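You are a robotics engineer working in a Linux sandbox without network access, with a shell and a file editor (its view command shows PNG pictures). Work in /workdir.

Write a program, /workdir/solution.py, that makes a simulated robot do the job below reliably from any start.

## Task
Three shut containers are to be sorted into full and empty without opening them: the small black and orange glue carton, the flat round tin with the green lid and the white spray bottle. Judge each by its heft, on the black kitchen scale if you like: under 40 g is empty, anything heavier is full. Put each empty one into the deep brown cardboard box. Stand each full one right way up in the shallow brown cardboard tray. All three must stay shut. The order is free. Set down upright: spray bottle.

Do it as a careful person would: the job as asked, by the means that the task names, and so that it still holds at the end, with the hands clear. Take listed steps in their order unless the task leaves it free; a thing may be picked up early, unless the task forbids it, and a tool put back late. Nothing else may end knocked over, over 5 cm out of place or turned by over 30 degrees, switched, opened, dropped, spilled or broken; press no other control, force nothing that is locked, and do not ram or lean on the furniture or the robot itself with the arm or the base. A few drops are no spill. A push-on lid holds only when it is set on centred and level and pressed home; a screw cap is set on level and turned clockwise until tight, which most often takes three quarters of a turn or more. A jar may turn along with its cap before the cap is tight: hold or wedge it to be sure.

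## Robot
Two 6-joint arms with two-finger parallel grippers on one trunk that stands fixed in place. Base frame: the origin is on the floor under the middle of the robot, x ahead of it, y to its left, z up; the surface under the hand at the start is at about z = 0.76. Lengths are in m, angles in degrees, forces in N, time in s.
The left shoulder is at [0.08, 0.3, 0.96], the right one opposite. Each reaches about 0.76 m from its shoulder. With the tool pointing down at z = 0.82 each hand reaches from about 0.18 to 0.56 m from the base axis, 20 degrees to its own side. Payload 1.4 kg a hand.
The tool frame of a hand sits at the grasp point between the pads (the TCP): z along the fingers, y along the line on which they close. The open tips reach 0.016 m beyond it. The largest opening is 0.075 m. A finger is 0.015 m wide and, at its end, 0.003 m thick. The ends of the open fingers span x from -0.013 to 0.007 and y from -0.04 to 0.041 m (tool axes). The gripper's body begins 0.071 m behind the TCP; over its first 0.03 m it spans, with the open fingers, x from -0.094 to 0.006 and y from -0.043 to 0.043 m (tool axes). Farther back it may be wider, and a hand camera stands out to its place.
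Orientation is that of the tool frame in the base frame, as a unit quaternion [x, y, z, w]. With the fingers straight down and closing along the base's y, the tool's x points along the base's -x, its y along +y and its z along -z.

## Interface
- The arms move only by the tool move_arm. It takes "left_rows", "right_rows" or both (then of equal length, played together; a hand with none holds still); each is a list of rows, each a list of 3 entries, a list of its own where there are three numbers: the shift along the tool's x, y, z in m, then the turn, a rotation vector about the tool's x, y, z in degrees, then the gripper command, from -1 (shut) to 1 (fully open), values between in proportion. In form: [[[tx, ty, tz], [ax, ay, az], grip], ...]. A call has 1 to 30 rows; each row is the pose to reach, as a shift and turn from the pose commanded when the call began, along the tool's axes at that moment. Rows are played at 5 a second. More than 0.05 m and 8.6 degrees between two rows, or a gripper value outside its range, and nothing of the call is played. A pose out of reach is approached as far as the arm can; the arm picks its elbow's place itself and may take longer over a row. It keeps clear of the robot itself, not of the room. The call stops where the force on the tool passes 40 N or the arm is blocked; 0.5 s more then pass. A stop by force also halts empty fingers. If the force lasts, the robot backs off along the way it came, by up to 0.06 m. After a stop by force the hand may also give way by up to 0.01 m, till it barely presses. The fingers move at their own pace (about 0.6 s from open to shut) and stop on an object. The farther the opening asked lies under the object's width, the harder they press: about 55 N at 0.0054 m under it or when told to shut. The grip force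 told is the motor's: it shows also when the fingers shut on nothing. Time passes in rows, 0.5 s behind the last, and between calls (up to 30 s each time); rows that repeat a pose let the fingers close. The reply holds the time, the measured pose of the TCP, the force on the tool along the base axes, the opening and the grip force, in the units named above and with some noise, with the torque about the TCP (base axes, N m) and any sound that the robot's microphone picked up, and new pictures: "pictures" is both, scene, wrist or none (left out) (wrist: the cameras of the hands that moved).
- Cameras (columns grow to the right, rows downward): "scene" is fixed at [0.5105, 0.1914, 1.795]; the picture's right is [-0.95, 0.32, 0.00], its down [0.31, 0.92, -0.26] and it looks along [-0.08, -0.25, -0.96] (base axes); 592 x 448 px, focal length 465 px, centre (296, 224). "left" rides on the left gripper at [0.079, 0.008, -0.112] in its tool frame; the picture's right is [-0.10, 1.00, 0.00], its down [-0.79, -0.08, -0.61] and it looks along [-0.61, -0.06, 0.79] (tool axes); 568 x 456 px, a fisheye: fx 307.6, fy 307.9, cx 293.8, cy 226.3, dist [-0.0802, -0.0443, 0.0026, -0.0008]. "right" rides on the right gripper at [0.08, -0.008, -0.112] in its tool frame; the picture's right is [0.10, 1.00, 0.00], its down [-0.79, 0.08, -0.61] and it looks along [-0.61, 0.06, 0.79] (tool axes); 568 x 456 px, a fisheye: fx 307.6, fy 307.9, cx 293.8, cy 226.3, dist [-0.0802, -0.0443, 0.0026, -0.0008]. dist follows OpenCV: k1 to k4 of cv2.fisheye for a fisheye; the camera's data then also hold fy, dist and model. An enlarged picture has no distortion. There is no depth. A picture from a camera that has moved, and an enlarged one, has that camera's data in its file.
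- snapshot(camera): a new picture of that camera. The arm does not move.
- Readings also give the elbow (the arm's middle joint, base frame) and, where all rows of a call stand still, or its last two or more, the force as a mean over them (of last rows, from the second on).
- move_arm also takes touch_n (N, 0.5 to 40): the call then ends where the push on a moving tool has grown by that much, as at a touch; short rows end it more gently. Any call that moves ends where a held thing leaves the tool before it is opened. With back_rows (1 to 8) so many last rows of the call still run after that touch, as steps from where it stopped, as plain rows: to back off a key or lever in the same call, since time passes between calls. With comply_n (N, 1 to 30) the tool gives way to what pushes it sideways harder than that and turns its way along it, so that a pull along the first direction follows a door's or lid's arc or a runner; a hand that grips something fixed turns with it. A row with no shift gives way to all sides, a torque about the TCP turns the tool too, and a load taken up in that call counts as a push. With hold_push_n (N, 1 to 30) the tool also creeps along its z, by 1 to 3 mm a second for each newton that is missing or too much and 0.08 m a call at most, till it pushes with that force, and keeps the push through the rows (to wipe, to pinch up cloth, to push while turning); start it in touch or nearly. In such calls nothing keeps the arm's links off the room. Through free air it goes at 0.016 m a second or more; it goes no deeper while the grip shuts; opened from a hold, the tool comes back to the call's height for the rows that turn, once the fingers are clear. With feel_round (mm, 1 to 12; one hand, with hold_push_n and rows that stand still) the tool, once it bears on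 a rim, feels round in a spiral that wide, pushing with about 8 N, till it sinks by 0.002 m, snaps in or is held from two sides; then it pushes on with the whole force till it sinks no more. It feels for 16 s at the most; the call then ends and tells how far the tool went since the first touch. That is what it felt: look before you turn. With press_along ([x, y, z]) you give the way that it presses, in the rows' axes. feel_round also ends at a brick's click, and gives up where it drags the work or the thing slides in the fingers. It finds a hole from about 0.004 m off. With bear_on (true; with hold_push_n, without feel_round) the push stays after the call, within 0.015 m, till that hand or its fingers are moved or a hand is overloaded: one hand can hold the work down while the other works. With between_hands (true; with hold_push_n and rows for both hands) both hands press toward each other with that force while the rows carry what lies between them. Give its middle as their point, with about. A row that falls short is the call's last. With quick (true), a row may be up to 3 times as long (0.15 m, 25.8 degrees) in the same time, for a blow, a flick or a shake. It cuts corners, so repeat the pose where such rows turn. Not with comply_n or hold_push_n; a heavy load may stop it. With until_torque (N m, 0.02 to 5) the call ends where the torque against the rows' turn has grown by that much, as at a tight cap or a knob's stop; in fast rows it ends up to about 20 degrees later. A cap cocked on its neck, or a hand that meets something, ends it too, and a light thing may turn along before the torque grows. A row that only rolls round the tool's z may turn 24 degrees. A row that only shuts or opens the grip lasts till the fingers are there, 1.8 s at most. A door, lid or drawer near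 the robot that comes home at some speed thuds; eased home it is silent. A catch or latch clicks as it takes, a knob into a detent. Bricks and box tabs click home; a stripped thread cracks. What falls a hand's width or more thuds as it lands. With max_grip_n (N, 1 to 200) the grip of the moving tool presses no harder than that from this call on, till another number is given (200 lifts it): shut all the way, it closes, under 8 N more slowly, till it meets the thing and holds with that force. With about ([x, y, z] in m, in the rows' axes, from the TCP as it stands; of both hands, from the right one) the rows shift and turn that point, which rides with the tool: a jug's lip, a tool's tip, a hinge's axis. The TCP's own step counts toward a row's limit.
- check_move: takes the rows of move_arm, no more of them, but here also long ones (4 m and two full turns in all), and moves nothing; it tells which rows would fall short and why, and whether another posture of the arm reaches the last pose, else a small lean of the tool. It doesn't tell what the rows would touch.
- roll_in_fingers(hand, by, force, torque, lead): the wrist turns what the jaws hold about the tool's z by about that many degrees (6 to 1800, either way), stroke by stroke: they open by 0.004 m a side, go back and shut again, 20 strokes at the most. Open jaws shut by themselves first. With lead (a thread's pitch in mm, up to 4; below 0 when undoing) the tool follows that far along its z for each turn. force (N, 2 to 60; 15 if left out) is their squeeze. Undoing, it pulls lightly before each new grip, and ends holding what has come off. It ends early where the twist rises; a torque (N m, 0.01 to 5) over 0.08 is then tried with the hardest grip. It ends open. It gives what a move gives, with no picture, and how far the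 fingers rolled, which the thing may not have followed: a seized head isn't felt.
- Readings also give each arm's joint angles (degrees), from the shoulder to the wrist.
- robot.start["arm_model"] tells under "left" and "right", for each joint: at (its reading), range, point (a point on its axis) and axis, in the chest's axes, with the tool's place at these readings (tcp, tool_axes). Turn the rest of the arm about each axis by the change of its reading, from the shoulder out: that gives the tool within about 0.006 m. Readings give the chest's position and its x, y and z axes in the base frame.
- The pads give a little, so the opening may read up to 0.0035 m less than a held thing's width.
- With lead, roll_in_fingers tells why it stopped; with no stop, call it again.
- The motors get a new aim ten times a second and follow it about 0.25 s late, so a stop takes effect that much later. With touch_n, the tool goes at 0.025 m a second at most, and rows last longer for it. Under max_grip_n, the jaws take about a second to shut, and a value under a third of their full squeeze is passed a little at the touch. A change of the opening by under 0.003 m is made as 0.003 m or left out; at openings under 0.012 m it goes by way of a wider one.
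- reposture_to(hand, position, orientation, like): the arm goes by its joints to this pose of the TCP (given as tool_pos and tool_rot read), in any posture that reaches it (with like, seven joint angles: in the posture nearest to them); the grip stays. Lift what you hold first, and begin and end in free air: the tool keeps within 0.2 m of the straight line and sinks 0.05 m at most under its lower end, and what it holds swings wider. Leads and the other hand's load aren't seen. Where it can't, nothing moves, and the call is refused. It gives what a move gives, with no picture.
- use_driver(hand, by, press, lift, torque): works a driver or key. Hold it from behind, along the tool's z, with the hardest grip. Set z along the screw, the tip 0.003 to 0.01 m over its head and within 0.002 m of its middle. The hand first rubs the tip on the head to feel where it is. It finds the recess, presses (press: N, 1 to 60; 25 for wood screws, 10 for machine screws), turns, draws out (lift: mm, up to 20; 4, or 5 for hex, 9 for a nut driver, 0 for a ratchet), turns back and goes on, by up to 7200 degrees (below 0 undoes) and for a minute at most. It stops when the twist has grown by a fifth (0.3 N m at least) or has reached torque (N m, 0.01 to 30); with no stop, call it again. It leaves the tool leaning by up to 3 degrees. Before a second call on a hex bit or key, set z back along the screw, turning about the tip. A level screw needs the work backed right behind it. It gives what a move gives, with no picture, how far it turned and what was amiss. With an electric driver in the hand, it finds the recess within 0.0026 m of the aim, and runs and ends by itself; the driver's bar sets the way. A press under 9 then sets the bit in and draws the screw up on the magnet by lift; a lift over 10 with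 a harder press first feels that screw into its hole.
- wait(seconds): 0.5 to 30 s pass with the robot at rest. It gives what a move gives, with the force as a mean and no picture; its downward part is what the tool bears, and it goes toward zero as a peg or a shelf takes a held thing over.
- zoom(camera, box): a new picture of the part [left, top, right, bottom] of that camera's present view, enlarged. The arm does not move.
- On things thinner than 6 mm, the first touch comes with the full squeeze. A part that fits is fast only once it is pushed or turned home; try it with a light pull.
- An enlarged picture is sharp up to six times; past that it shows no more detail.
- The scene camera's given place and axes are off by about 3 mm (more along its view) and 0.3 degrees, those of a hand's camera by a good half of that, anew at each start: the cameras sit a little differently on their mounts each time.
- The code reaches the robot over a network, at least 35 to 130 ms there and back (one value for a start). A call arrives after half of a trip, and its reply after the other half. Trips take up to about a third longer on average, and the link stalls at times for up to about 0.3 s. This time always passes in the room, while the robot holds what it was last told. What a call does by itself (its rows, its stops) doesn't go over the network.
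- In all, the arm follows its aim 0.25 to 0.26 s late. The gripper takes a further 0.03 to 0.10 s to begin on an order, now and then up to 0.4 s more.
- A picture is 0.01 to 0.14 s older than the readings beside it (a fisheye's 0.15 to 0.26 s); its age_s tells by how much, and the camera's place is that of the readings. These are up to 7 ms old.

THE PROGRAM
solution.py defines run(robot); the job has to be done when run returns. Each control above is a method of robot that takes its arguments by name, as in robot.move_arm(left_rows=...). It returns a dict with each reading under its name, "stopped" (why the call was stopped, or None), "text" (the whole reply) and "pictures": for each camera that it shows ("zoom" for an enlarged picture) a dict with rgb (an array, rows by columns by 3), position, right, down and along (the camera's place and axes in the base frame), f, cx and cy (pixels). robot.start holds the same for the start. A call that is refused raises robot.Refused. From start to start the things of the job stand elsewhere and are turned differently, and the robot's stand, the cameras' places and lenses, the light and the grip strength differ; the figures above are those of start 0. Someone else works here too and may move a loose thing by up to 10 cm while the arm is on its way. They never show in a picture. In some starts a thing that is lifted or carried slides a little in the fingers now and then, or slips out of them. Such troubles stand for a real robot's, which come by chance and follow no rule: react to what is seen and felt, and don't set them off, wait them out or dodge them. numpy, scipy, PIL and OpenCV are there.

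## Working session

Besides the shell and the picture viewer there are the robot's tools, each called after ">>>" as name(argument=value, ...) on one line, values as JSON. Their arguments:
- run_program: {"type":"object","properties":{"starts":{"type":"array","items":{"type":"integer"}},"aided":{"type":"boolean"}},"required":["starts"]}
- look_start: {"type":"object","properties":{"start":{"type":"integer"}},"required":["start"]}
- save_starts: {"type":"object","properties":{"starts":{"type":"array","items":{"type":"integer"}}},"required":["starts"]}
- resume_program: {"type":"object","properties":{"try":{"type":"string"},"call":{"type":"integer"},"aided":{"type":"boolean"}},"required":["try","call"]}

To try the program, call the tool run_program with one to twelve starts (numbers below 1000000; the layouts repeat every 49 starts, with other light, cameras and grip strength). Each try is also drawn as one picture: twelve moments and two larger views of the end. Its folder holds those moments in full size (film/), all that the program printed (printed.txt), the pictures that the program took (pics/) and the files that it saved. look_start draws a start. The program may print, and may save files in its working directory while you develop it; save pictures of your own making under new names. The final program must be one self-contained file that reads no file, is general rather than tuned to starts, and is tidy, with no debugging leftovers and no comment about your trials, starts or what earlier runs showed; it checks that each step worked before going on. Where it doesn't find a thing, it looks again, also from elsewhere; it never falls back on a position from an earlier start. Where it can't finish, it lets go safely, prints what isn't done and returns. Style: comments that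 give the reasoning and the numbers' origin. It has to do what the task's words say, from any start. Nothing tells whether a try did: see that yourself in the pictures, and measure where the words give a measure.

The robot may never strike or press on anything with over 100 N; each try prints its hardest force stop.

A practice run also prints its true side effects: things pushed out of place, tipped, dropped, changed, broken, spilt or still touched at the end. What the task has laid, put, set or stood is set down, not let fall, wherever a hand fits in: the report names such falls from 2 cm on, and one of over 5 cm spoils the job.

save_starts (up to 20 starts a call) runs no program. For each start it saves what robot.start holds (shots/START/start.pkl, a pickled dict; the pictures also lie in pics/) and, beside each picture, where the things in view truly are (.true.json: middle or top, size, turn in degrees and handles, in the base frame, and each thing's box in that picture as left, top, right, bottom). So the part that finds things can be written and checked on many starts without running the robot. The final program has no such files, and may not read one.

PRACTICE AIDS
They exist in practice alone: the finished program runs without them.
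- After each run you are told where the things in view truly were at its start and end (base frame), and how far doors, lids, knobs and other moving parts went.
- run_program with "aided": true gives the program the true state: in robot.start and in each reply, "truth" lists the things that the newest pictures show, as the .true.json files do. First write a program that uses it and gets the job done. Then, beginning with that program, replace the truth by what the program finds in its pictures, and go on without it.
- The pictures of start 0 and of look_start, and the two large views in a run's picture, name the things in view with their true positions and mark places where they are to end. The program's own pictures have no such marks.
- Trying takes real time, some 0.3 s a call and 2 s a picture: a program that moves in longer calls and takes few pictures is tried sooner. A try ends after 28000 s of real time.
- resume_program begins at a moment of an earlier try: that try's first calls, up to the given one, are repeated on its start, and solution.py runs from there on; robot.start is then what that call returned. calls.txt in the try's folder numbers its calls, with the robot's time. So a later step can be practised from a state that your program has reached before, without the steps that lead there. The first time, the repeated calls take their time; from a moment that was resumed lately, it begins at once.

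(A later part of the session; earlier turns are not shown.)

```bash
cd /workdir; ls runs/029_start6 | head -50; grep -n "" runs/029_start6/log.txt | tail -n 150 | cut -c1-220 | head -100
```

```text
calls.txt
film
film.png
log.txt
o021_scene.jpg
o023_left.jpg
o025_left.jpg
o027_left.jpg
o031_right.jpg
o033_right.jpg
o035_right.jpg
o039_scene.jpg
o042_right.jpg
o045_right.jpg
o052_scene.jpg
o053_right.jpg
o060_right.jpg
o062_right.jpg
o065_right.jpg
o070_scene.jpg
o072_right.jpg
o075_right.jpg
o081_scene.jpg
o082_right.jpg
o089_right.jpg
o095_scene.jpg
o098_right.jpg
o101_right.jpg
o108_scene.jpg
o109_right.jpg
o116_right.jpg
o118_right.jpg
o121_right.jpg
o125_scene.jpg
o127_right.jpg
o130_right.jpg
o138_scene.jpg
o139_right.jpg
o147_right.jpg
o152_scene.jpg
o155_left.jpg
o158_left.jpg
o180_scene.jpg
o182_left.jpg
o186_right.jpg
o188_right.jpg
o190_right.jpg
o194_left.jpg
o196_left.jpg
o198_left.jpg
41:[ 54 106.5 c 23]    go right [ 434.8 -465.2  899.2   75.1  -10. ] miss [ 1.2  0.1 -1.3  0.2  0.2] load 0.0 heft 0.3 gap 33.1
42:[ 55 110.1 c 23]    go right [ 434.8 -465.2  813.2   75.1  -10. ] miss [ 0.1 -0.  -0.3 -0.1  0.2] load 0.0 heft 0.4 gap 33.1
43:[ 56 112.1 c 23]    go right [ 434.8 -465.2  796.2   75.1  -10. ] miss [ 0.  -0.1  8.8  0.2 -0.5] load 0.0 heft -1.5 gap 33.1
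44:[ 56 112.1 c 23] LOWERED 3.8
45:[ 59 117.0 c 23]    go right [ 434.9 -465.1  865.7   75.3  -10.4] miss [-1.   0.8 -1.5  0.   0.1] load 0.0 heft 0.3 gap 46.2
46:[ 60 117.0 c 23] look right carton dpose [-0.5 -0.6 -1.4 -0.1 -0.4] dthing [-1.   1.6] scale:0.97/0.82 carton:0.84/1.00 carton[ 433.5 -465.3  778. ]@-105 err[4.3 5.5 0. ]@0
47:[ 62 122.7 c 23] look right scale dpose [-2.5  1.1  1.5 -0.   0.7] dthing [ 1.5 -2.2] box:0.72/0.64 scale:0.81/0.84 carton:0.56/0.85 scale[ 436.  -468.5  760. ]@0 err[6.  1.5 0. ]@0
48:[ 64 122.7 c 23] read 6
49:[ 65 122.7 c 23] look right carton dpose [ 0.   0.1 -0.2 -0.1  0.1] dthing [ 1.7 -1.2] box:0.71/0.64 scale:0.80/0.85 carton:0.81/0.84 carton[ 435.2 -466.5  778. ]@-105 err[6.  4.3 0. ]@0
50:[ 65 122.7 c 23] PRINT The carton weighs 6 g.
51:[ 70 129.6 c 25]    sightings scene scale [(1.75, [438.0, -463.0])]
52:[ 70 129.6 c 25] survey box:0.87/1.00 tray:0.74/1.00 scale:0.77/1.00 bottle:0.93/1.00 carton:0.78/1.00 tin:1.00/1.00
53:[ 70 129.6 c 25]       scale[ 437.5 -463.4  760. ]@0 err[7.5 6.6 0. ]@0
54:[ 70 129.6 c 25]       carton[ 435.2 -466.5  778. ]@-105 err[6.  4.3 0. ]@0
55:[ 70 129.6 c 25] TAKE right carton [ 436.4 -461.6  803.  -104.5    0. ] gap 0.075 cost 0.0 care 1 bottle skew 0
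56:[ 72 135.8 c 25] look right carton dpose [ 3.1 -0.1  0.5  0.2 -1.6] dthing [0.2 0.8] scale:0.92/0.81 carton:0.71/1.00 carton[ 435.3 -465.7  778. ]@-105 err[6.1 5.1 0. ]@0
57:[ 73 137.7 c 25]    go right [ 436.6 -460.9  863.  -105.     0. ] miss [ 0.1  0.1 -2.9 -0.  -0.1] load 0.0 heft 0.4 gap 75.0
58:[ 74 139.9 c 25]    go right [ 436.6 -460.9  833.  -105.     0. ] miss [-0.2 -0.8 -1.  -0.   0. ] load 0.0 heft 0.3 gap 75.0
59:[ 75 139.9 c 26] look right carton dpose [ 0.5  0.3 -0.6  0.  -0.4] dthing [1.  1.5] scale:0.93/0.76 carton:0.92/1.00 carton[ 436.3 -464.2  778. ]@-105 err[7.1 6.6 0. ]@0
60:[ 76 141.8 c 26]    go right [ 437.6 -459.4  833.  -104.9    0. ] miss [-2.4  0.9 -0.8  0.1 -0.2] load 0.0 heft -0.2 gap 75.0
61:[ 77 144.2 c 26]    go right [ 437.6 -459.4  803.  -104.9    0. ] miss [-0.8 -0.7 -1.5  0.1 -0.1] load 0.0 heft 0.1 gap 75.0
62:[ 78 148.3 c 26]    shut gap 33.1 [ 435.4 -458.3  798.3 -105.    -0. ]
63:[ 79 150.1 c 26]    go right [ 435.4 -458.3  810.3 -105.    -0. ] miss [-1.7  0.6 -1.2 -0.1 -0.2] load 0.0 heft 0.0 gap 33.1
64:[ 79 150.1 c 26] DELIVER box [ 459.7 -210.3  784.3  -21.2   -0. ] height 108 care 1 bottle
65:[ 81 156.7 c 26] survey box:0.93/0.64 tray:0.74/1.00 scale:0.70/0.17 bottle:0.94/1.00 carton:0.58/0.37 tin:1.00/1.00
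66:[ 81 156.7 c 26]       carton[ 462.6 -212.7  871.2]@-21 err[5.1 5.9 3.2]@1
67:[ 82 156.7 c 26] look right box dpose [ 0.8 -0.9 -1.  -0.3  0.6] dthing [0.1 2.9] box:0.95/0.52 scale:0.67/0.87 bottle:0.92/0.27 carton:0.20/0.59 tin:0.43/1.00 box[ 464.8 -209.4  760. ]@159 err[5.8 5.6 0. ]@1
68:[ 82 156.7 c 26] SETDOWN [ 459.8 -207.4  784.3  -21.4   -0. ] at [ 458.3 -211.6  890.5  -21.7   -0. ]
69:[ 83 158.6 c 26]    go right [ 459.8 -207.4  890.5  -21.4   -0. ] miss [-0.3 -0.5 -0.  -0.2  0. ] load 0.0 heft 0.2 gap 33.1
70:[ 84 162.4 c 26]    go right [ 459.8 -207.4  796.3  -21.4   -0. ] miss [-0.6 -0.8 -0.8 -0.2 -0.1] load 0.0 heft 0.4 gap 33.1
71:[ 85 164.4 c 26]    go right [ 459.8 -207.4  779.3  -21.4   -0. ] miss [ 0.5 -0.5  5.5 -0.   0.2] load 0.0 heft -1.8 gap 33.1
72:[ 85 164.4 c 26] LOWERED 0.5
73:[ 88 169.3 c 26]    go right [ 460.6 -208.5  845.5  -21.6    0.2] miss [-1.6 -0.3 -1.7  0.  -0.6] load 0.0 heft -0.6 gap 46.2
74:[ 89 169.3 c 27] look right carton dpose [-0.9 -0.2 -0.3  0.1  0.3] dthing [0.1 1.7] box:0.89/0.47 scale:0.72/0.53 bottle:0.85/0.21 carton:0.93/1.00 tin:0.35/1.00 carton[ 466.  -209.1  764. ]@-21 err[5.5 5.5 0. ]@1
75:[ 95 179.2 c 28]    sightings scene scale [(1.76, [438.0, -463.0])]
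76:[ 95 179.2 c 28] survey box:0.77/1.00 tray:0.75/1.00 scale:0.76/1.00 bottle:0.93/1.00 carton:0.65/1.00 tin:1.00/1.00
77:[ 95 179.2 c 28]       box[ 464.8 -209.4  760. ]@159 err[5.8 5.6 0. ]@1
78:[ 95 179.2 c 28]       scale[ 437.5 -463.4  760. ]@0 err[7.5 6.6 0. ]@0
79:[ 95 179.2 c 28]       carton[ 466.  -209.1  764. ]@-21 err[5.5 5.5 0. ]@1
80:[ 95 179.2 c 29] TAKE right tin [498.8 -46.8 780.5  -0.4  25. ] gap 0.075 cost 0.9 care 1 bottle skew -0
81:[ 98 189.5 c 29] look right tin dpose [-0.  -1.4 -1.2  0.1  0.2] dthing [-0.1  2.9] box:0.95/0.45 bottle:0.60/0.33 carton:0.90/0.23 tin:0.97/1.00 tin[505.2 -43.9 760. ]@0 err[5.2 6.1 0. ]@0
82:[ 99 191.4 c 29]    go right [498.7 -43.8 840.5  -0.4  25. ] miss [-1.2 -0.4 -0.5  0.1 -0.1] load 0.0 heft 0.1 gap 75.0
83:[100 193.6 c 29]    go right [498.7 -43.8 810.5  -0.4  25. ] miss [ 0.2 -0.5  0.2  0.   0.1] load 0.0 heft -0.3 gap 75.0
84:[101 193.6 c 30] look right tin dpose [ 0.5 -0.4  0.6  0.2  0.2] dthing [ 1.2 -1.1] box:0.98/0.46 bottle:0.75/0.27 tin:1.00/1.00 tin[506.5 -44.9 760. ]@0 err[6.5 5.1 0. ]@0
85:[102 195.4 c 30]    go right [499.9 -44.9 810.5  -0.4  25. ] miss [-0.2 -0.1 -0.  -0.1 -0.1] load 0.0 heft 0.2 gap 75.0
86:[103 197.5 c 30]    go right [499.9 -44.9 780.5  -0.4  25. ] miss [-0.3  0.5  0.4 -0.1  0.1] load 0.0 heft -0.2 gap 75.0
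87:[104 199.5 c 30]    shut gap 65.8 [500.4 -44.9 780.3  -0.4  25.1]
88:[105 201.5 c 30]    go right [500.4 -44.9 792.3  -0.4  25.1] miss [-2.5 -1.4 -4.5  0.  -0.8] load 0.0 heft 1.3 gap 65.8
89:[105 201.5 c 30] DELIVER scale [ 434.5 -458.1  798.3  -60.1   25.1] height 94 care 1 bottle
90:[108 208.1 c 31]    sightings scene scale [(1.4, [437.0, -463.0])]
91:[108 208.1 c 31] survey box:0.80/1.00 tray:0.76/1.00 scale:0.69/0.72 bottle:0.93/1.00 carton:0.65/1.00 tin:0.72/0.20
92:[108 208.1 c 31]       scale[ 437.5 -463.4  760. ]@0 err[7.5 6.6 0. ]@0
93:[108 208.1 c 31]       tin[ 434.8 -462.3  869.2]@-60 err[5.8 1.7 0.2]@-0
94:[109 208.1 c 31] look right scale dpose [-0.4  1.5  2.4 -0.1 -0.3] dthing [-2.2 -5. ] scale:0.91/0.70 tin:0.77/0.67 scale[ 435.2 -468.4  760. ]@0 err[5.2 1.6 0. ]@0
95:[109 208.1 c 31] SETDOWN [ 432.2 -463.2  798.3  -59.9   25.1] at [ 431.4 -455.5  892.   -60.1   24.1]
96:[110 211.4 c 31]    go right [ 432.2 -463.2  892.   -59.9   25.1] miss [-0.4  0.  -0.8 -0.1  0.1] load 0.0 heft -0.3 gap 65.8
97:[111 214.8 c 31]    go right [ 432.2 -463.2  810.3  -59.9   25.1] miss [-2.1  1.5 -2.6  0.2 -0.2] load 0.0 heft -0.0 gap 65.8
98:[112 216.7 c 31]    go right [ 432.2 -463.2  793.3  -59.9   25.1] miss [-1.8  0.6  6.5  0.1  0. ] load 0.0 heft 0.8 gap 65.8
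99:[112 216.7 c 31] LOWERED 1.5
100:[115 221.4 c 31]    go right [ 430.4 -462.4  860.9  -59.7   25.2] miss [-0.4  0.4 -1.  -0.1 -0.1] load 0.0 heft 0.1 gap 75.0
101:[116 221.4 c 32] look right tin dpose [-0.8 -0.7 -0.8  0.1  0.1] dthing [ 2.2 -0.9] scale:0.88/0.82 tin:1.00/1.00 tin[ 435.6 -468.6  778. ]@-59 err[6.6 3.4 0. ]@-0
102:[118 224.4 c 32] look right scale dpose [-0.7  1.4  1.7  0.2  0.3] dthing [1.2 0.8] box:0.59/0.58 scale:0.83/0.91 carton:1.00/0.27 tin:0.75/1.00 scale[ 436.5 -467.6  760. ]@0 err[6.5 2.4 0. ]@0
103:[120 224.4 c 32] read 57
104:[121 224.4 c 32] look right tin dpose [ 0.3  0.9  0.  -0.1  0.1] dthing [1.7 2.2] box:0.65/0.58 scale:0.77/0.91 carton:1.00/0.28 tin:0.68/1.00 tin[ 437.3 -466.4  778. ]@-59 err[8.3 5.6 0. ]@-0
105:[121 224.4 c 32] PRINT The tin weighs 57 g.
106:[125 229.7 c 34]    sightings scene scale [(1.76, [438.0, -463.0])]
107:[125 229.7 c 34] survey box:0.79/1.00 tray:0.75/1.00 scale:0.76/1.00 bottle:0.92/1.00 carton:0.64/1.00 tin:1.00/1.00
108:[125 229.7 c 34]       scale[ 437.5 -463.4  760. ]@0 err[7.5 6.6 0. ]@0
109:[125 229.7 c 34]       tin[ 437.3 -466.4  778. ]@-59 err[8.3 5.6 0. ]@-0
110:[125 229.7 c 34] TAKE right tin [ 430.7 -463.5  798.3  -23.8   31. ] gap 0.075 cost 0.6 care 1 bottle skew 36
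111:[127 236.5 c 35] look right tin dpose [ 1.2 -1.2 -1.1  0.1  0.3] dthing [-1.   1.2] box:0.78/0.33 scale:1.00/0.68 tin:1.00/1.00 tin[ 436.4 -465.2  778. ]@-59 err[7.4 6.8 0. ]@-0
112:[128 238.5 c 35]    go right [ 429.8 -462.3  858.3  -23.8   31. ] miss [-0.3  0.5 -0.4 -0.  -0.1] load 0.0 heft 0.1 gap 75.0
113:[129 240.8 c 35]    go right [ 429.8 -462.3  828.3  -23.8   31. ] miss [-0.7 -0.1 -0.9 -0.1 -0.1] load 0.0 heft 0.0 gap 75.0
114:[130 240.8 c 35] look right tin dpose [ 0.2  0.5 -0.3  0.1 -0.1] dthing [-0.4 -0.1] box:0.79/0.30 scale:0.94/0.71 tin:1.00/1.00 tin[ 436.  -465.4  778. ]@-59 err[7.  6.6 0. ]@-0
115:[131 242.9 c 35]    go right [ 429.4 -462.5  828.3  -23.8   31. ] miss [-0.4  0.1 -1.1 -0.  -0.1] load 0.0 heft -0.1 gap 75.0
116:[132 245.2 c 35]    go right [ 429.4 -462.5  798.3  -23.8   31. ] miss [-0.6  0.6 -1.  -0.  -0.1] load 0.0 heft -0.1 gap 75.0
117:[133 247.2 c 35]    shut gap 64.9 [ 428.4 -462.3  797.   -23.8   30.8]
118:[134 249.0 c 35]    go right [ 428.4 -462.3  809.   -23.8   30.8] miss [-2.3  1.1 -2.2 -0.1 -0.8] load 0.0 heft 1.1 gap 64.9
119:[134 249.0 c 35] DELIVER tray [373.3 177.8 783.   72.7  30.8] height 108 care 1 bottle
120:[137 258.2 c 36]    sightings scene tray []
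121:[138 258.2 c 37]    sightings scene scale [(1.77, [438.0, -463.0])]
122:[138 258.2 c 37] survey box:0.79/1.00 tray:0.76/0.53 scale:0.75/1.00 bottle:0.93/1.00 carton:0.65/1.00 tin:0.00/0.00
123:[138 258.2 c 37]       scale[ 437.5 -463.4  760. ]@0 err[7.5 6.6 0. ]@0
124:[138 258.2 c 37]       tin[373.9 182.7 869. ]@37 err[5.9 7.7 5. ]@0
125:[139 258.2 c 38] look right tray dpose [-0.5 -1.8 -4.2 -0.1 -0.7] dthing [0.2 7.6] tray:0.79/0.65 tin:0.06/0.65 tray[385.6 262.5 760. ]@81 err[1.6 8.5 0. ]@-1
126:[139 258.2 c 38] SETDOWN [372.6 185.5 783.   72.   30.8] at [371.  173.  883.7  72.7  29.7]
127:[141 264.0 c 38]    go right [372.6 185.5 883.7  72.   30.8] miss [ 1.6  2.2 -0.5  0.1  0.4] load 0.0 heft -0.2 gap 64.9
128:[142 267.8 c 38]    go right [372.6 185.5 795.   72.   30.8] miss [-0.9 -1.7 -2.  -0.  -0.3] load 0.0 heft 0.0 gap 64.9
129:[143 269.7 c 38]    go right [372.6 185.5 778.   72.   30.8] miss [-0.9 -0.9  5.1 -0.  -0.2] load 0.0 heft 0.7 gap 64.9
130:[143 269.7 c 38] LOWERED 0.1
131:[146 274.6 c 38]    go right [371.8 184.8 844.1  72.   30.8] miss [-0.7 -1.4 -4.3 -0.  -0.8] load 0.0 heft 1.0 gap 75.0
132:[147 274.6 c 38] look right tin dpose [-0.5 -0.  -0.4  0.1  0.6] dthing [-1.4  3.1] tray:0.85/0.81 tin:0.94/1.00 tin[372.9 195.7 764. ]@36 err[3.9 9.7 0. ]@0
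133:[152 285.2 c 38]    sightings scene tin [(2.0, [373.0, 189.0])]
134:[152 285.2 c 38] survey box:0.78/1.00 tray:0.67/0.96 scale:0.76/1.00 bottle:0.94/1.00 carton:0.67/1.00 tin:1.00/1.00
135:[152 285.2 c 38]       tray[385.6 262.5 760. ]@81 err[1.6 8.5 0. ]@0
136:[152 285.2 c 38]       tin[373.4 188.7 764. ]@0 err[4.4 2.7 0. ]@0
137:[152 285.2 c 39] TAKE left bottle [ 580.3   69.2 1008.1  -12.    60. ] gap 0.075 cost 0.0 care 1 bottle skew 0
138:[155 294.6 c 39] look left bottle dpose [-0.9 -0.2 -0.9  0.4 -0.1] dthing [ 1.9 -1.6] bottle:0.86/0.67 bottle[583.5  67.3 760. ]@-13 err[4.6 1.  0. ]@-0
139:[156 296.5 c 39]    go left [ 519.    82.3 1045.6  -13.1   60. ] miss [-1.1  0.7 -0.8  0.  -0.5] load 0.0 heft 0.5 gap 75.0
140:[157 298.9 c 39]    go left [ 550.6   74.9 1026.8  -13.1   60. ] miss [-0.4 -0.9 -1.   0.1 -0.3] load 0.0 heft 0.3 gap 75.0
```

```bash
cd /workdir; sed -n 141,200p runs/029_start6/log.txt | cut -c1-200; sed -n 165,180p runs/029_start6/calls.txt | cut -c1-200; cat runs/029_start6/printed.txt | head -30
```

```text
[158 298.9 c 40] look left bottle dpose [ 0.4 -0.2  0.3  0.  -0.2] dthing [0.2 2.9] bottle:0.92/0.61 bottle[583.7  70.1 760. ]@-13 err[4.8 3.8 0. ]@-0
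[159 300.5 c 40]    go left [ 550.9   77.8 1026.8  -13.2   60. ] miss [ 0.2  0.1 -2.5 -0.1 -0.2] load 0.0 heft -0.0 gap 75.0
[160 302.9 c 40]    go left [ 582.5   70.4 1008.1  -13.2   60. ] miss [-0.5  0.1 -0.2  0.2 -0.1] load 0.0 heft 0.1 gap 75.0
[161 304.6 c 40]    shut gap 23.9 [ 583.4   70.1 1009.3  -13.3   60.1]
[162 306.5 c 40]    go left [ 583.4   70.1 1021.3  -13.3   60.1] miss [-2.3  0.5 -9.8  0.  -0.9] load 0.0 heft -0.1 gap 23.9
[163 307.3 c 40]       creep [581.5  70.7   1.9] miss [-2.   0.6 -6.4] [0.2 0.5 0.3] load 1.0 heft 1.4 gap 23.9
[164 308.0 c 40]       creep [581.6  71.1   2. ] miss [-1.9  0.9 -6.3] [0.2 0.5 0.3] load 2.0 heft 2.4 gap 23.9
[165 308.8 c 40]       creep [581.3  70.    1.8] miss [-2.2 -0.2 -6.5] [0.2 0.5 0.2] load 3.0 heft 3.3 gap 23.9
[166 309.6 c 40]       creep [581.2  72.    1.8] miss [-2.3  1.8 -6.6] [0.2 0.3 0.9] load 4.0 heft 4.8 gap 23.9
[167 310.3 c 40]       creep [581.1  70.9   2. ] miss [-2.5  0.7 -6.4] [0.2 0.2 0.8] load 5.0 heft 5.8 gap 23.9
[168 311.1 c 40]       creep [581.4  71.8   2.5] miss [-2.1  1.6 -5.9] [0.1 0.3 0.7] load 6.0 heft 6.7 gap 23.9
[169 311.9 c 40]       creep [583.1  70.9   4.4] miss [-0.5  0.8 -3.7] [ 0.1  0.3 -0. ] load 7.0 heft 7.1 gap 23.9
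[170 312.7 c 40]       creep [584.1  68.9   8.7] miss [ 0.4 -1.1  0.7] [ 0.2 -0.4  0.3] load 8.0 heft 8.1 gap 23.9
[170 312.7 c 40] PRINT The bottle weighs about 828 g.
[170 312.7 c 40] DELIVER tray [ 392.9  311.7 1013.3   36.4   60.1] height 52 care 1 bottle
[171 313.6 c 40]       creep [586.6  68.6  21.4] miss [ 2.4 -0.3  1.1] [ 0.2 -0.  -0.8] load 8.1 heft 7.5 gap 23.9
[172 314.4 c 40]       creep [585.2  68.3  32.1] miss [ 1.  -0.6 -0.1] [ 0.   0.3 -0.8] load 8.1 heft 7.3 gap 23.9
[173 315.5 c 40] STOPPED stopped (left hand): the held thing left the tool; the commanded pose is now the measured one
[174 316.3 c 40] PRINT Trying again: the bottle has slipped out.
[176 320.8 c 40]    go left [ 533.6   77.5 1145.   -13.5   68.3] miss [ 0.6 -0.2 -1.  -0.1 -0.1] load 0.0 heft -0.0 gap 59.1
[180 327.4 c 40] LOSE bottle
[180 327.4 c 41]    sightings scene bottle []
[180 327.4 c 41] survey box:0.77/1.00 tray:0.69/0.96 scale:0.77/1.00 carton:0.65/1.00 tin:1.00/1.00
[180 327.4 c 41] LOOKAROUND ['bottle']
[182 333.2 c 41] look left None dpose [-0.3  4.2 -2.8  0.3 -0.2] dthing None box:0.89/0.87 scale:0.75/0.26 carton:0.66/0.23 
[182 333.2 c 41]    sightings left bottle []
[186 343.9 c 42] look right None dpose [ 0.4  2.3  5.4 -0.  -0.6] dthing None box:0.66/0.91 tray:0.70/0.78 scale:0.64/0.55 carton:0.46/1.00 tin:0.60/0.91 
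[186 343.9 c 42]    sightings right bottle []
[188 347.4 c 43] look right None dpose [ 0.3  2.1 -0.   0.3  0.1] dthing None box:0.79/0.48 scale:0.32/0.68 carton:0.92/0.28 
[188 347.4 c 43]    sightings right bottle []
[190 350.6 c 43] look right None dpose [ 1.3 -2.2 -0.1 -0.4 -0.5] dthing None box:0.76/0.95 tray:0.70/0.41 scale:0.69/0.55 carton:0.49/1.00 tin:0.38/0.28 
[190 350.6 c 44]    sightings right bottle []
[194 361.3 c 44] look left None dpose [-2.5  1.9 -2.2  0.2  0. ] dthing None box:0.79/0.60 tray:0.55/0.12 scale:0.93/0.61 carton:0.79/0.41 
[194 361.3 c 45]    sightings left bottle []
[196 364.7 c 45] look left None dpose [-1.9 -3.1  1.9  0.1  0. ] dthing None box:0.94/0.64 tray:0.80/0.65 tin:0.38/1.00 
[196 364.7 c 46]    sightings left bottle []
[198 367.9 c 46] look left None dpose [ 1.6 -0.7  0.9 -0.   0.2] dthing None tray:0.93/0.44 tin:0.68/0.23 
[198 367.9 c 46]    sightings left bottle []
[202 377.1 c 47] look right None dpose [-1.3  0.5  0.8  0.2  0.3] dthing None box:0.78/0.14 scale:0.95/0.30 
[202 377.1 c 47]    sightings right bottle []
[204 380.4 c 47] look right None dpose [-2.  -3.2  1.   0.3  0.7] dthing None box:0.86/0.49 scale:0.87/0.18 carton:0.48/0.38 
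[204 380.4 c 48]    sightings right bottle []
[208 391.8 c 48] look left None dpose [ 0.2  2.1 -2.4  0.2 -0.2] dthing None box:0.81/0.64 scale:0.98/0.22 carton:1.00/0.11 
[208 391.8 c 49]    sightings left bottle []
[210 395.1 c 49] look left None dpose [ 0.  -0.9  1.6 -0.1  0.1] dthing None  
[210 395.1 c 50]    sightings left bottle []
[212 398.0 c 50] look left None dpose [ 0.  -0.1  0.2 -0.   0. ] dthing None  
[212 398.0 c 50]    sightings left bottle []
[214 403.6 c 51] PRINT Not done: the bottle.
[214 403.6 c 51] END
165 308.8 s reposture_to
166 309.6 s reposture_to
167 310.3 s reposture_to
168 311.1 s reposture_to
169 311.9 s reposture_to
170 312.7 s reposture_to
171 313.6 s reposture_to
172 314.4 s reposture_to
173 315.5 s reposture_to
174 316.3 s reposture_to
175 317.7 s move_arm
176 320.8 s move_arm
177 325.4 s move_arm
178 326.2 s reposture_to
179 327.4 s move_arm
180 327.4 s snapshot
calls 214 time 403.6 cpu 51
```

View /workdir/runs/029_start6/film.png

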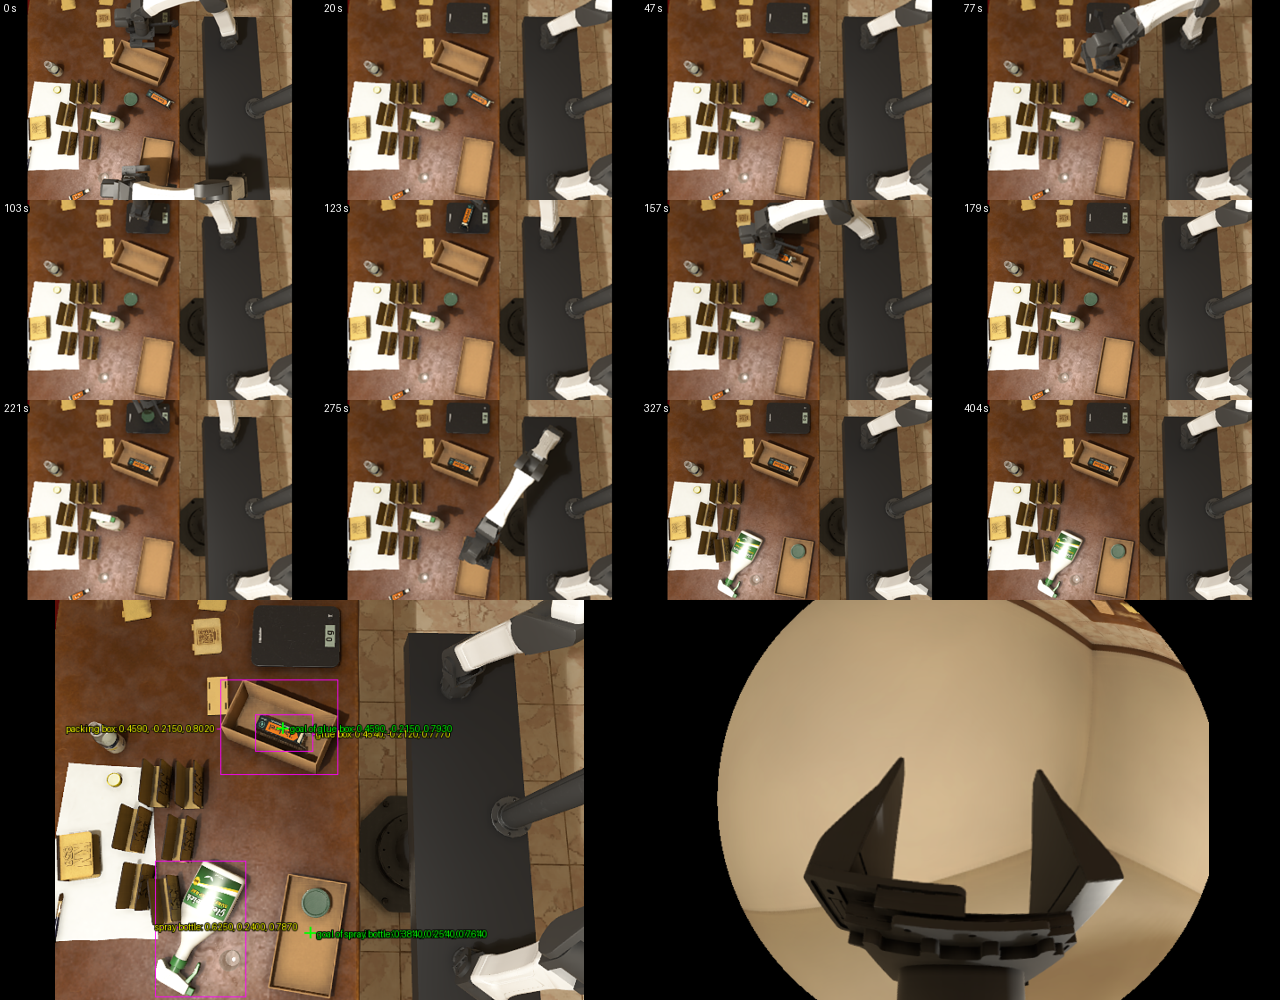

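```bash
cd /workdir; grep -v creep runs/029_start13/log.txt | awk -F'[][ ]+' '$2>=140 && $2<=215' | cut -c1-200
```

```text
[141 280.8 c 38]    sightings scene bottle [(1.6, [577.0, 77.0])]
[141 280.8 c 38] survey tray:0.96/1.00 box:0.85/1.00 scale:0.66/0.48 bottle:0.59/1.00 carton:0.81/0.73 tin:0.00/0.00
[141 280.8 c 38]       bottle[577.4  76.9 760. ]@-50 err[ 7.5 -1.8  0. ]@0
[141 280.8 c 38]       tin[ 478.1 -468.2  870.3]@-45 err[ 1.1 -8.2 -0.7]@-0
[142 280.8 c 38] look right scale dpose [-0.1  4.2  1.1 -0.2 -0.2] dthing [-0.  -3.5] box:0.97/0.17 scale:0.94/0.72 tin:0.76/0.67 scale[ 481.4 -473.7  760. ]@-1 err[ 1.4 -3.7  0. ]@-1
[142 280.8 c 38] SETDOWN [ 477.4 -467.   796.3  -59.    24.8] at [ 474.  -457.3  889.7  -58.8   23.9]
[143 283.8 c 38]    go right [ 477.4 -467.   889.7  -59.    24.8] miss [ 0.6  0.   0.4  0.1 -0. ] load 0.0 heft 0.1 gap 64.8
[144 287.3 c 38]    go right [ 477.4 -467.   808.3  -59.    24.8] miss [-2.3  1.5 -2.2 -0.  -0.4] load 0.0 heft 0.4 gap 64.8
[145 289.3 c 38]    go right [ 477.4 -467.   791.3  -59.    24.8] miss [-1.3  0.9  5.   0.  -0.1] load 0.0 heft 0.6 gap 64.8
[145 289.3 c 38] LOWERED -0.0
[148 294.3 c 38]    go right [ 476.6 -466.1  857.   -59.    24.9] miss [-0.1  0.3 -1.8 -0.  -0.4] load 0.0 heft 0.6 gap 74.9
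[149 294.3 c 38] look right tin dpose [-0.6 -1.1 -1.1  0.  -0.1] dthing [1. 1.] scale:0.91/0.81 tin:0.96/1.00 tin[ 481.6 -471.8  778. ]@-46 err[ 2.6 -1.8  0. ]@-0
[151 298.1 c 38] look right scale dpose [-1.1 -0.   0.7  0.2 -0.1] dthing [-0.7  1.7] box:0.69/0.66 scale:0.81/0.89 carton:0.92/0.43 tin:0.75/1.00 scale[ 480.8 -472.   760. ]@-1 err[ 0.8 -2.   0. ]@-1
[153 298.1 c 38] read 57
[154 298.1 c 39] look right tin dpose [ 0.1 -0.3 -0.   0.1  0. ] dthing [ 1.3 -0.3] box:0.59/0.66 scale:0.78/0.88 carton:0.90/0.43 tin:0.94/1.00 tin[ 482.9 -472.1  778. ]@-46 err[ 3.9 -2.1  0. ]@-0
[154 298.1 c 39] PRINT The tin weighs 57 g.
[158 303.7 c 40]    sightings scene bottle [(1.6, [577.0, 77.0])]
[158 303.7 c 40] survey tray:0.96/1.00 box:0.87/1.00 scale:0.71/0.58 bottle:0.58/1.00 carton:0.83/0.73 tin:0.65/0.64
[158 303.7 c 40]       scale[ 480.8 -472.   760. ]@-1 err[ 0.8 -2.   0. ]@-1
[158 303.7 c 40]       bottle[577.4  76.9 760. ]@-50 err[ 7.4 -1.8  0. ]@0
[158 303.7 c 40]       tin[ 482.9 -472.1  778. ]@-46 err[ 3.9 -2.1  0. ]@-0
[158 303.7 c 40] TAKE right tin [ 476.9 -469.7  798.5  -22.1   25. ] gap 0.075 cost 0.4 care 1 bottle skew 24
[160 310.9 c 41] look right tin dpose [ 1.  -1.6 -0.5 -0.3  0.5] dthing [-2.3  1. ] box:0.94/0.34 scale:0.97/0.64 tin:1.00/1.00 tin[ 480.6 -471.1  778. ]@-46 err[ 1.6 -1.1  0. ]@-0
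[161 313.1 c 41]    go right [ 474.6 -468.7  858.5  -22.1   25. ] miss [-0.9  0.7 -1.8 -0.1 -0.4] load 0.0 heft 0.5 gap 74.9
[162 315.5 c 41]    go right [ 474.6 -468.7  828.5  -22.1   25. ] miss [-0.5  0.3 -0.2 -0.1 -0.3] load 0.0 heft 0.5 gap 74.9
[163 315.5 c 41] look right tin dpose [ 0.6  0.   0.4 -0.  -0.2] dthing [-0.4 -0.6] box:0.92/0.34 scale:1.00/0.68 tin:0.99/1.00 tin[ 480.3 -471.7  778. ]@-46 err[ 1.3 -1.7  0. ]@-0
[164 317.6 c 41]    go right [ 474.2 -469.3  828.5  -22.1   25. ] miss [-0.4 -0.5 -1.4 -0.1  0. ] load 0.0 heft -0.2 gap 74.9
[165 319.8 c 41]    go right [ 474.2 -469.3  798.5  -22.1   25. ] miss [-0.3  1.1 -0.4  0.2 -0.1] load 0.0 heft 0.0 gap 74.9
[166 321.6 c 41]    shut gap 65.7 [ 473.2 -468.2  796.7  -22.    24.8]
[167 323.6 c 41]    go right [ 473.2 -468.2  808.7  -22.    24.8] miss [-2.2  1.3 -3.6  0.1 -0.8] load 0.0 heft 1.0 gap 65.7
[167 323.6 c 42] DELIVER table [454.   -5.1 778.7  40.   24.8] height 112 care 1 bottle
[168 327.4 c 42] STOPPED stopped in row 13 (right hand): the held thing left the tool; the commanded pose is now the measured one
[169 328.2 c 42] PRINT Trying again: the right arm was stopped in row 13 (right hand): the held thing left the tool; the commanded pose is now the measured one.
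[169 328.2 c 42] DELIVER table [454.   -5.1 778.7  40.   24.8] height 112 care 1 bottle
[171 333.8 c 42] PRINT Trying again: the tin has slipped out.
[173 338.0 c 42]    go right [454.2  -6.3 952.2  40.   24.7] miss [-0.  -0.9  2.6 -0.   0.2] load 0.0 heft -0.0 gap 74.3
[176 344.6 c 42] LOSE box
[176 344.6 c 42] LOSE carton
[176 344.6 c 42] LOSE tin
[178 344.6 c 43]    sightings scene box [(1.96, [508.0, -213.0]), (1.54, [523.0, -241.0])]
[179 344.6 c 44]    sightings scene bottle [(1.61, [577.0, 77.0])]
[180 344.6 c 45]    sightings scene carton [(1.93, [504.0, -215.0])]
[181 344.6 c 45]    sightings scene tin [(1.39, [364.0, 141.0])]
[181 344.6 c 45] survey tray:0.96/1.00 scale:0.59/0.64 bottle:0.58/1.00 box:0.95/1.00 carton:0.94/0.75 tin:0.64/0.47
[181 344.6 c 45]       bottle[577.4  76.9 760. ]@-50 err[ 7.5 -1.8  0. ]@-0
[181 344.6 c 45]       box[ 507.9 -212.8  760. ]@118 err[ 1.9 -0.8  0. ]@-0
[181 344.6 c 45]       carton[ 504.2 -215.5  764. ]@-63 err[ 3.  -1.3  0. ]@0
[181 344.6 c 45]       tin[364.2 140.8 760. ]@0 err[-114.8  610.8  -18. ]@0
[181 344.6 c 46] TAKE left tin [358.4 143.8 780.5 -27.6  25. ] gap 0.075 cost 0.4 care 1 bottle skew -28
[183 354.9 c 46] LOSE tin
[183 354.9 c 46] PRINT Trying again: the tin isn't where it was.
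[187 362.1 c 47]    sightings scene bottle [(1.61, [577.0, 77.0])]
[188 362.1 c 47]    sightings scene tin [(1.4, [363.0, 142.0])]
[188 362.1 c 47] survey tray:0.97/1.00 scale:0.60/0.64 bottle:0.56/1.00 box:0.95/1.00 carton:0.93/0.75 tin:0.70/0.47
[188 362.1 c 47]       bottle[577.4  76.9 760. ]@-50 err[ 7.5 -1.8  0. ]@0
[188 362.1 c 47]       tin[362.5 141.9 760. ]@0 err[ -7.5 340.9   0. ]@0
[188 362.1 c 48] TAKE left tin [358.5 143.9 780.  -27.6  10. ] gap 0.075 cost 0.7 care 1 bottle skew -28
[190 370.0 c 48] LOSE tin
[190 370.0 c 48] PRINT Trying again: the tin isn't where it was.
[194 377.6 c 49]    sightings scene bottle [(1.6, [577.0, 77.0])]
[195 377.6 c 50]    sightings scene tin [(1.4, [363.0, 142.0])]
[195 377.6 c 50] survey tray:0.97/1.00 scale:0.58/0.64 bottle:0.56/1.00 box:0.95/1.00 carton:0.94/0.75 tin:0.70/0.47
[195 377.6 c 50]       bottle[577.4  76.9 760. ]@-50 err[ 7.5 -1.8  0. ]@-0
[195 377.6 c 50]       tin[362.6 141.7 760. ]@0 err[ -7.4 340.7   0. ]@0
[195 377.6 c 50] TAKE left tin [358.8 145.9 780.4 -47.6  18. ] gap 0.075 cost 0.9 care 1 bottle skew -48
[197 385.2 c 50] LOSE tin
[197 385.2 c 50] PRINT Trying again: the tin isn't where it was.
[201 391.9 c 51]    sightings scene bottle [(1.6, [577.0, 77.0])]
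[202 391.9 c 51]    sightings scene tin [(1.51, [358.0, 143.0])]
[202 391.9 c 52] survey tray:0.97/1.00 scale:0.60/0.64 bottle:0.57/1.00 box:0.96/1.00 carton:0.93/0.75 tin:1.00/0.38
[202 391.9 c 52]       bottle[577.4  76.9 760. ]@-50 err[ 7.4 -1.8  0. ]@-0
[202 391.9 c 52]       tin[358.  143.4 760. ]@0 err[-12.  342.4   0. ]@0
[202 391.9 c 52] TAKE left tin [351.6 144.3 780.5  -7.7  25. ] gap 0.075 cost 0.8 care 1 bottle skew -8
[204 399.6 c 53] LOSE tin
[204 399.6 c 53] PRINT Trying again: the tin isn't where it was.
[208 406.8 c 54]    sightings scene bottle [(1.6, [577.0, 77.0])]
[209 406.8 c 54]    sightings scene tin [(1.39, [364.0, 141.0])]
[209 406.8 c 54] survey tray:0.97/1.00 scale:0.58/0.64 bottle:0.58/1.00 box:0.96/1.00 carton:0.93/0.75 tin:0.64/0.47
[209 406.8 c 54]       bottle[577.3  76.9 760. ]@-50 err[ 7.4 -1.8  0. ]@-0
[209 406.8 c 54]       tin[363.7 141.  760. ]@0 err[ -6.3 340.    0. ]@0
[209 406.8 c 54] TAKE left tin [359.2 141.6 780.   -7.6  10. ] gap 0.075 cost 1.0 care 1 bottle skew -8
[211 415.1 c 55] LOSE tin
[211 415.1 c 55] PRINT Trying again: the tin isn't where it was.
[215 422.3 c 56]    sightings scene bottle [(1.6, [577.0, 77.0])]
```

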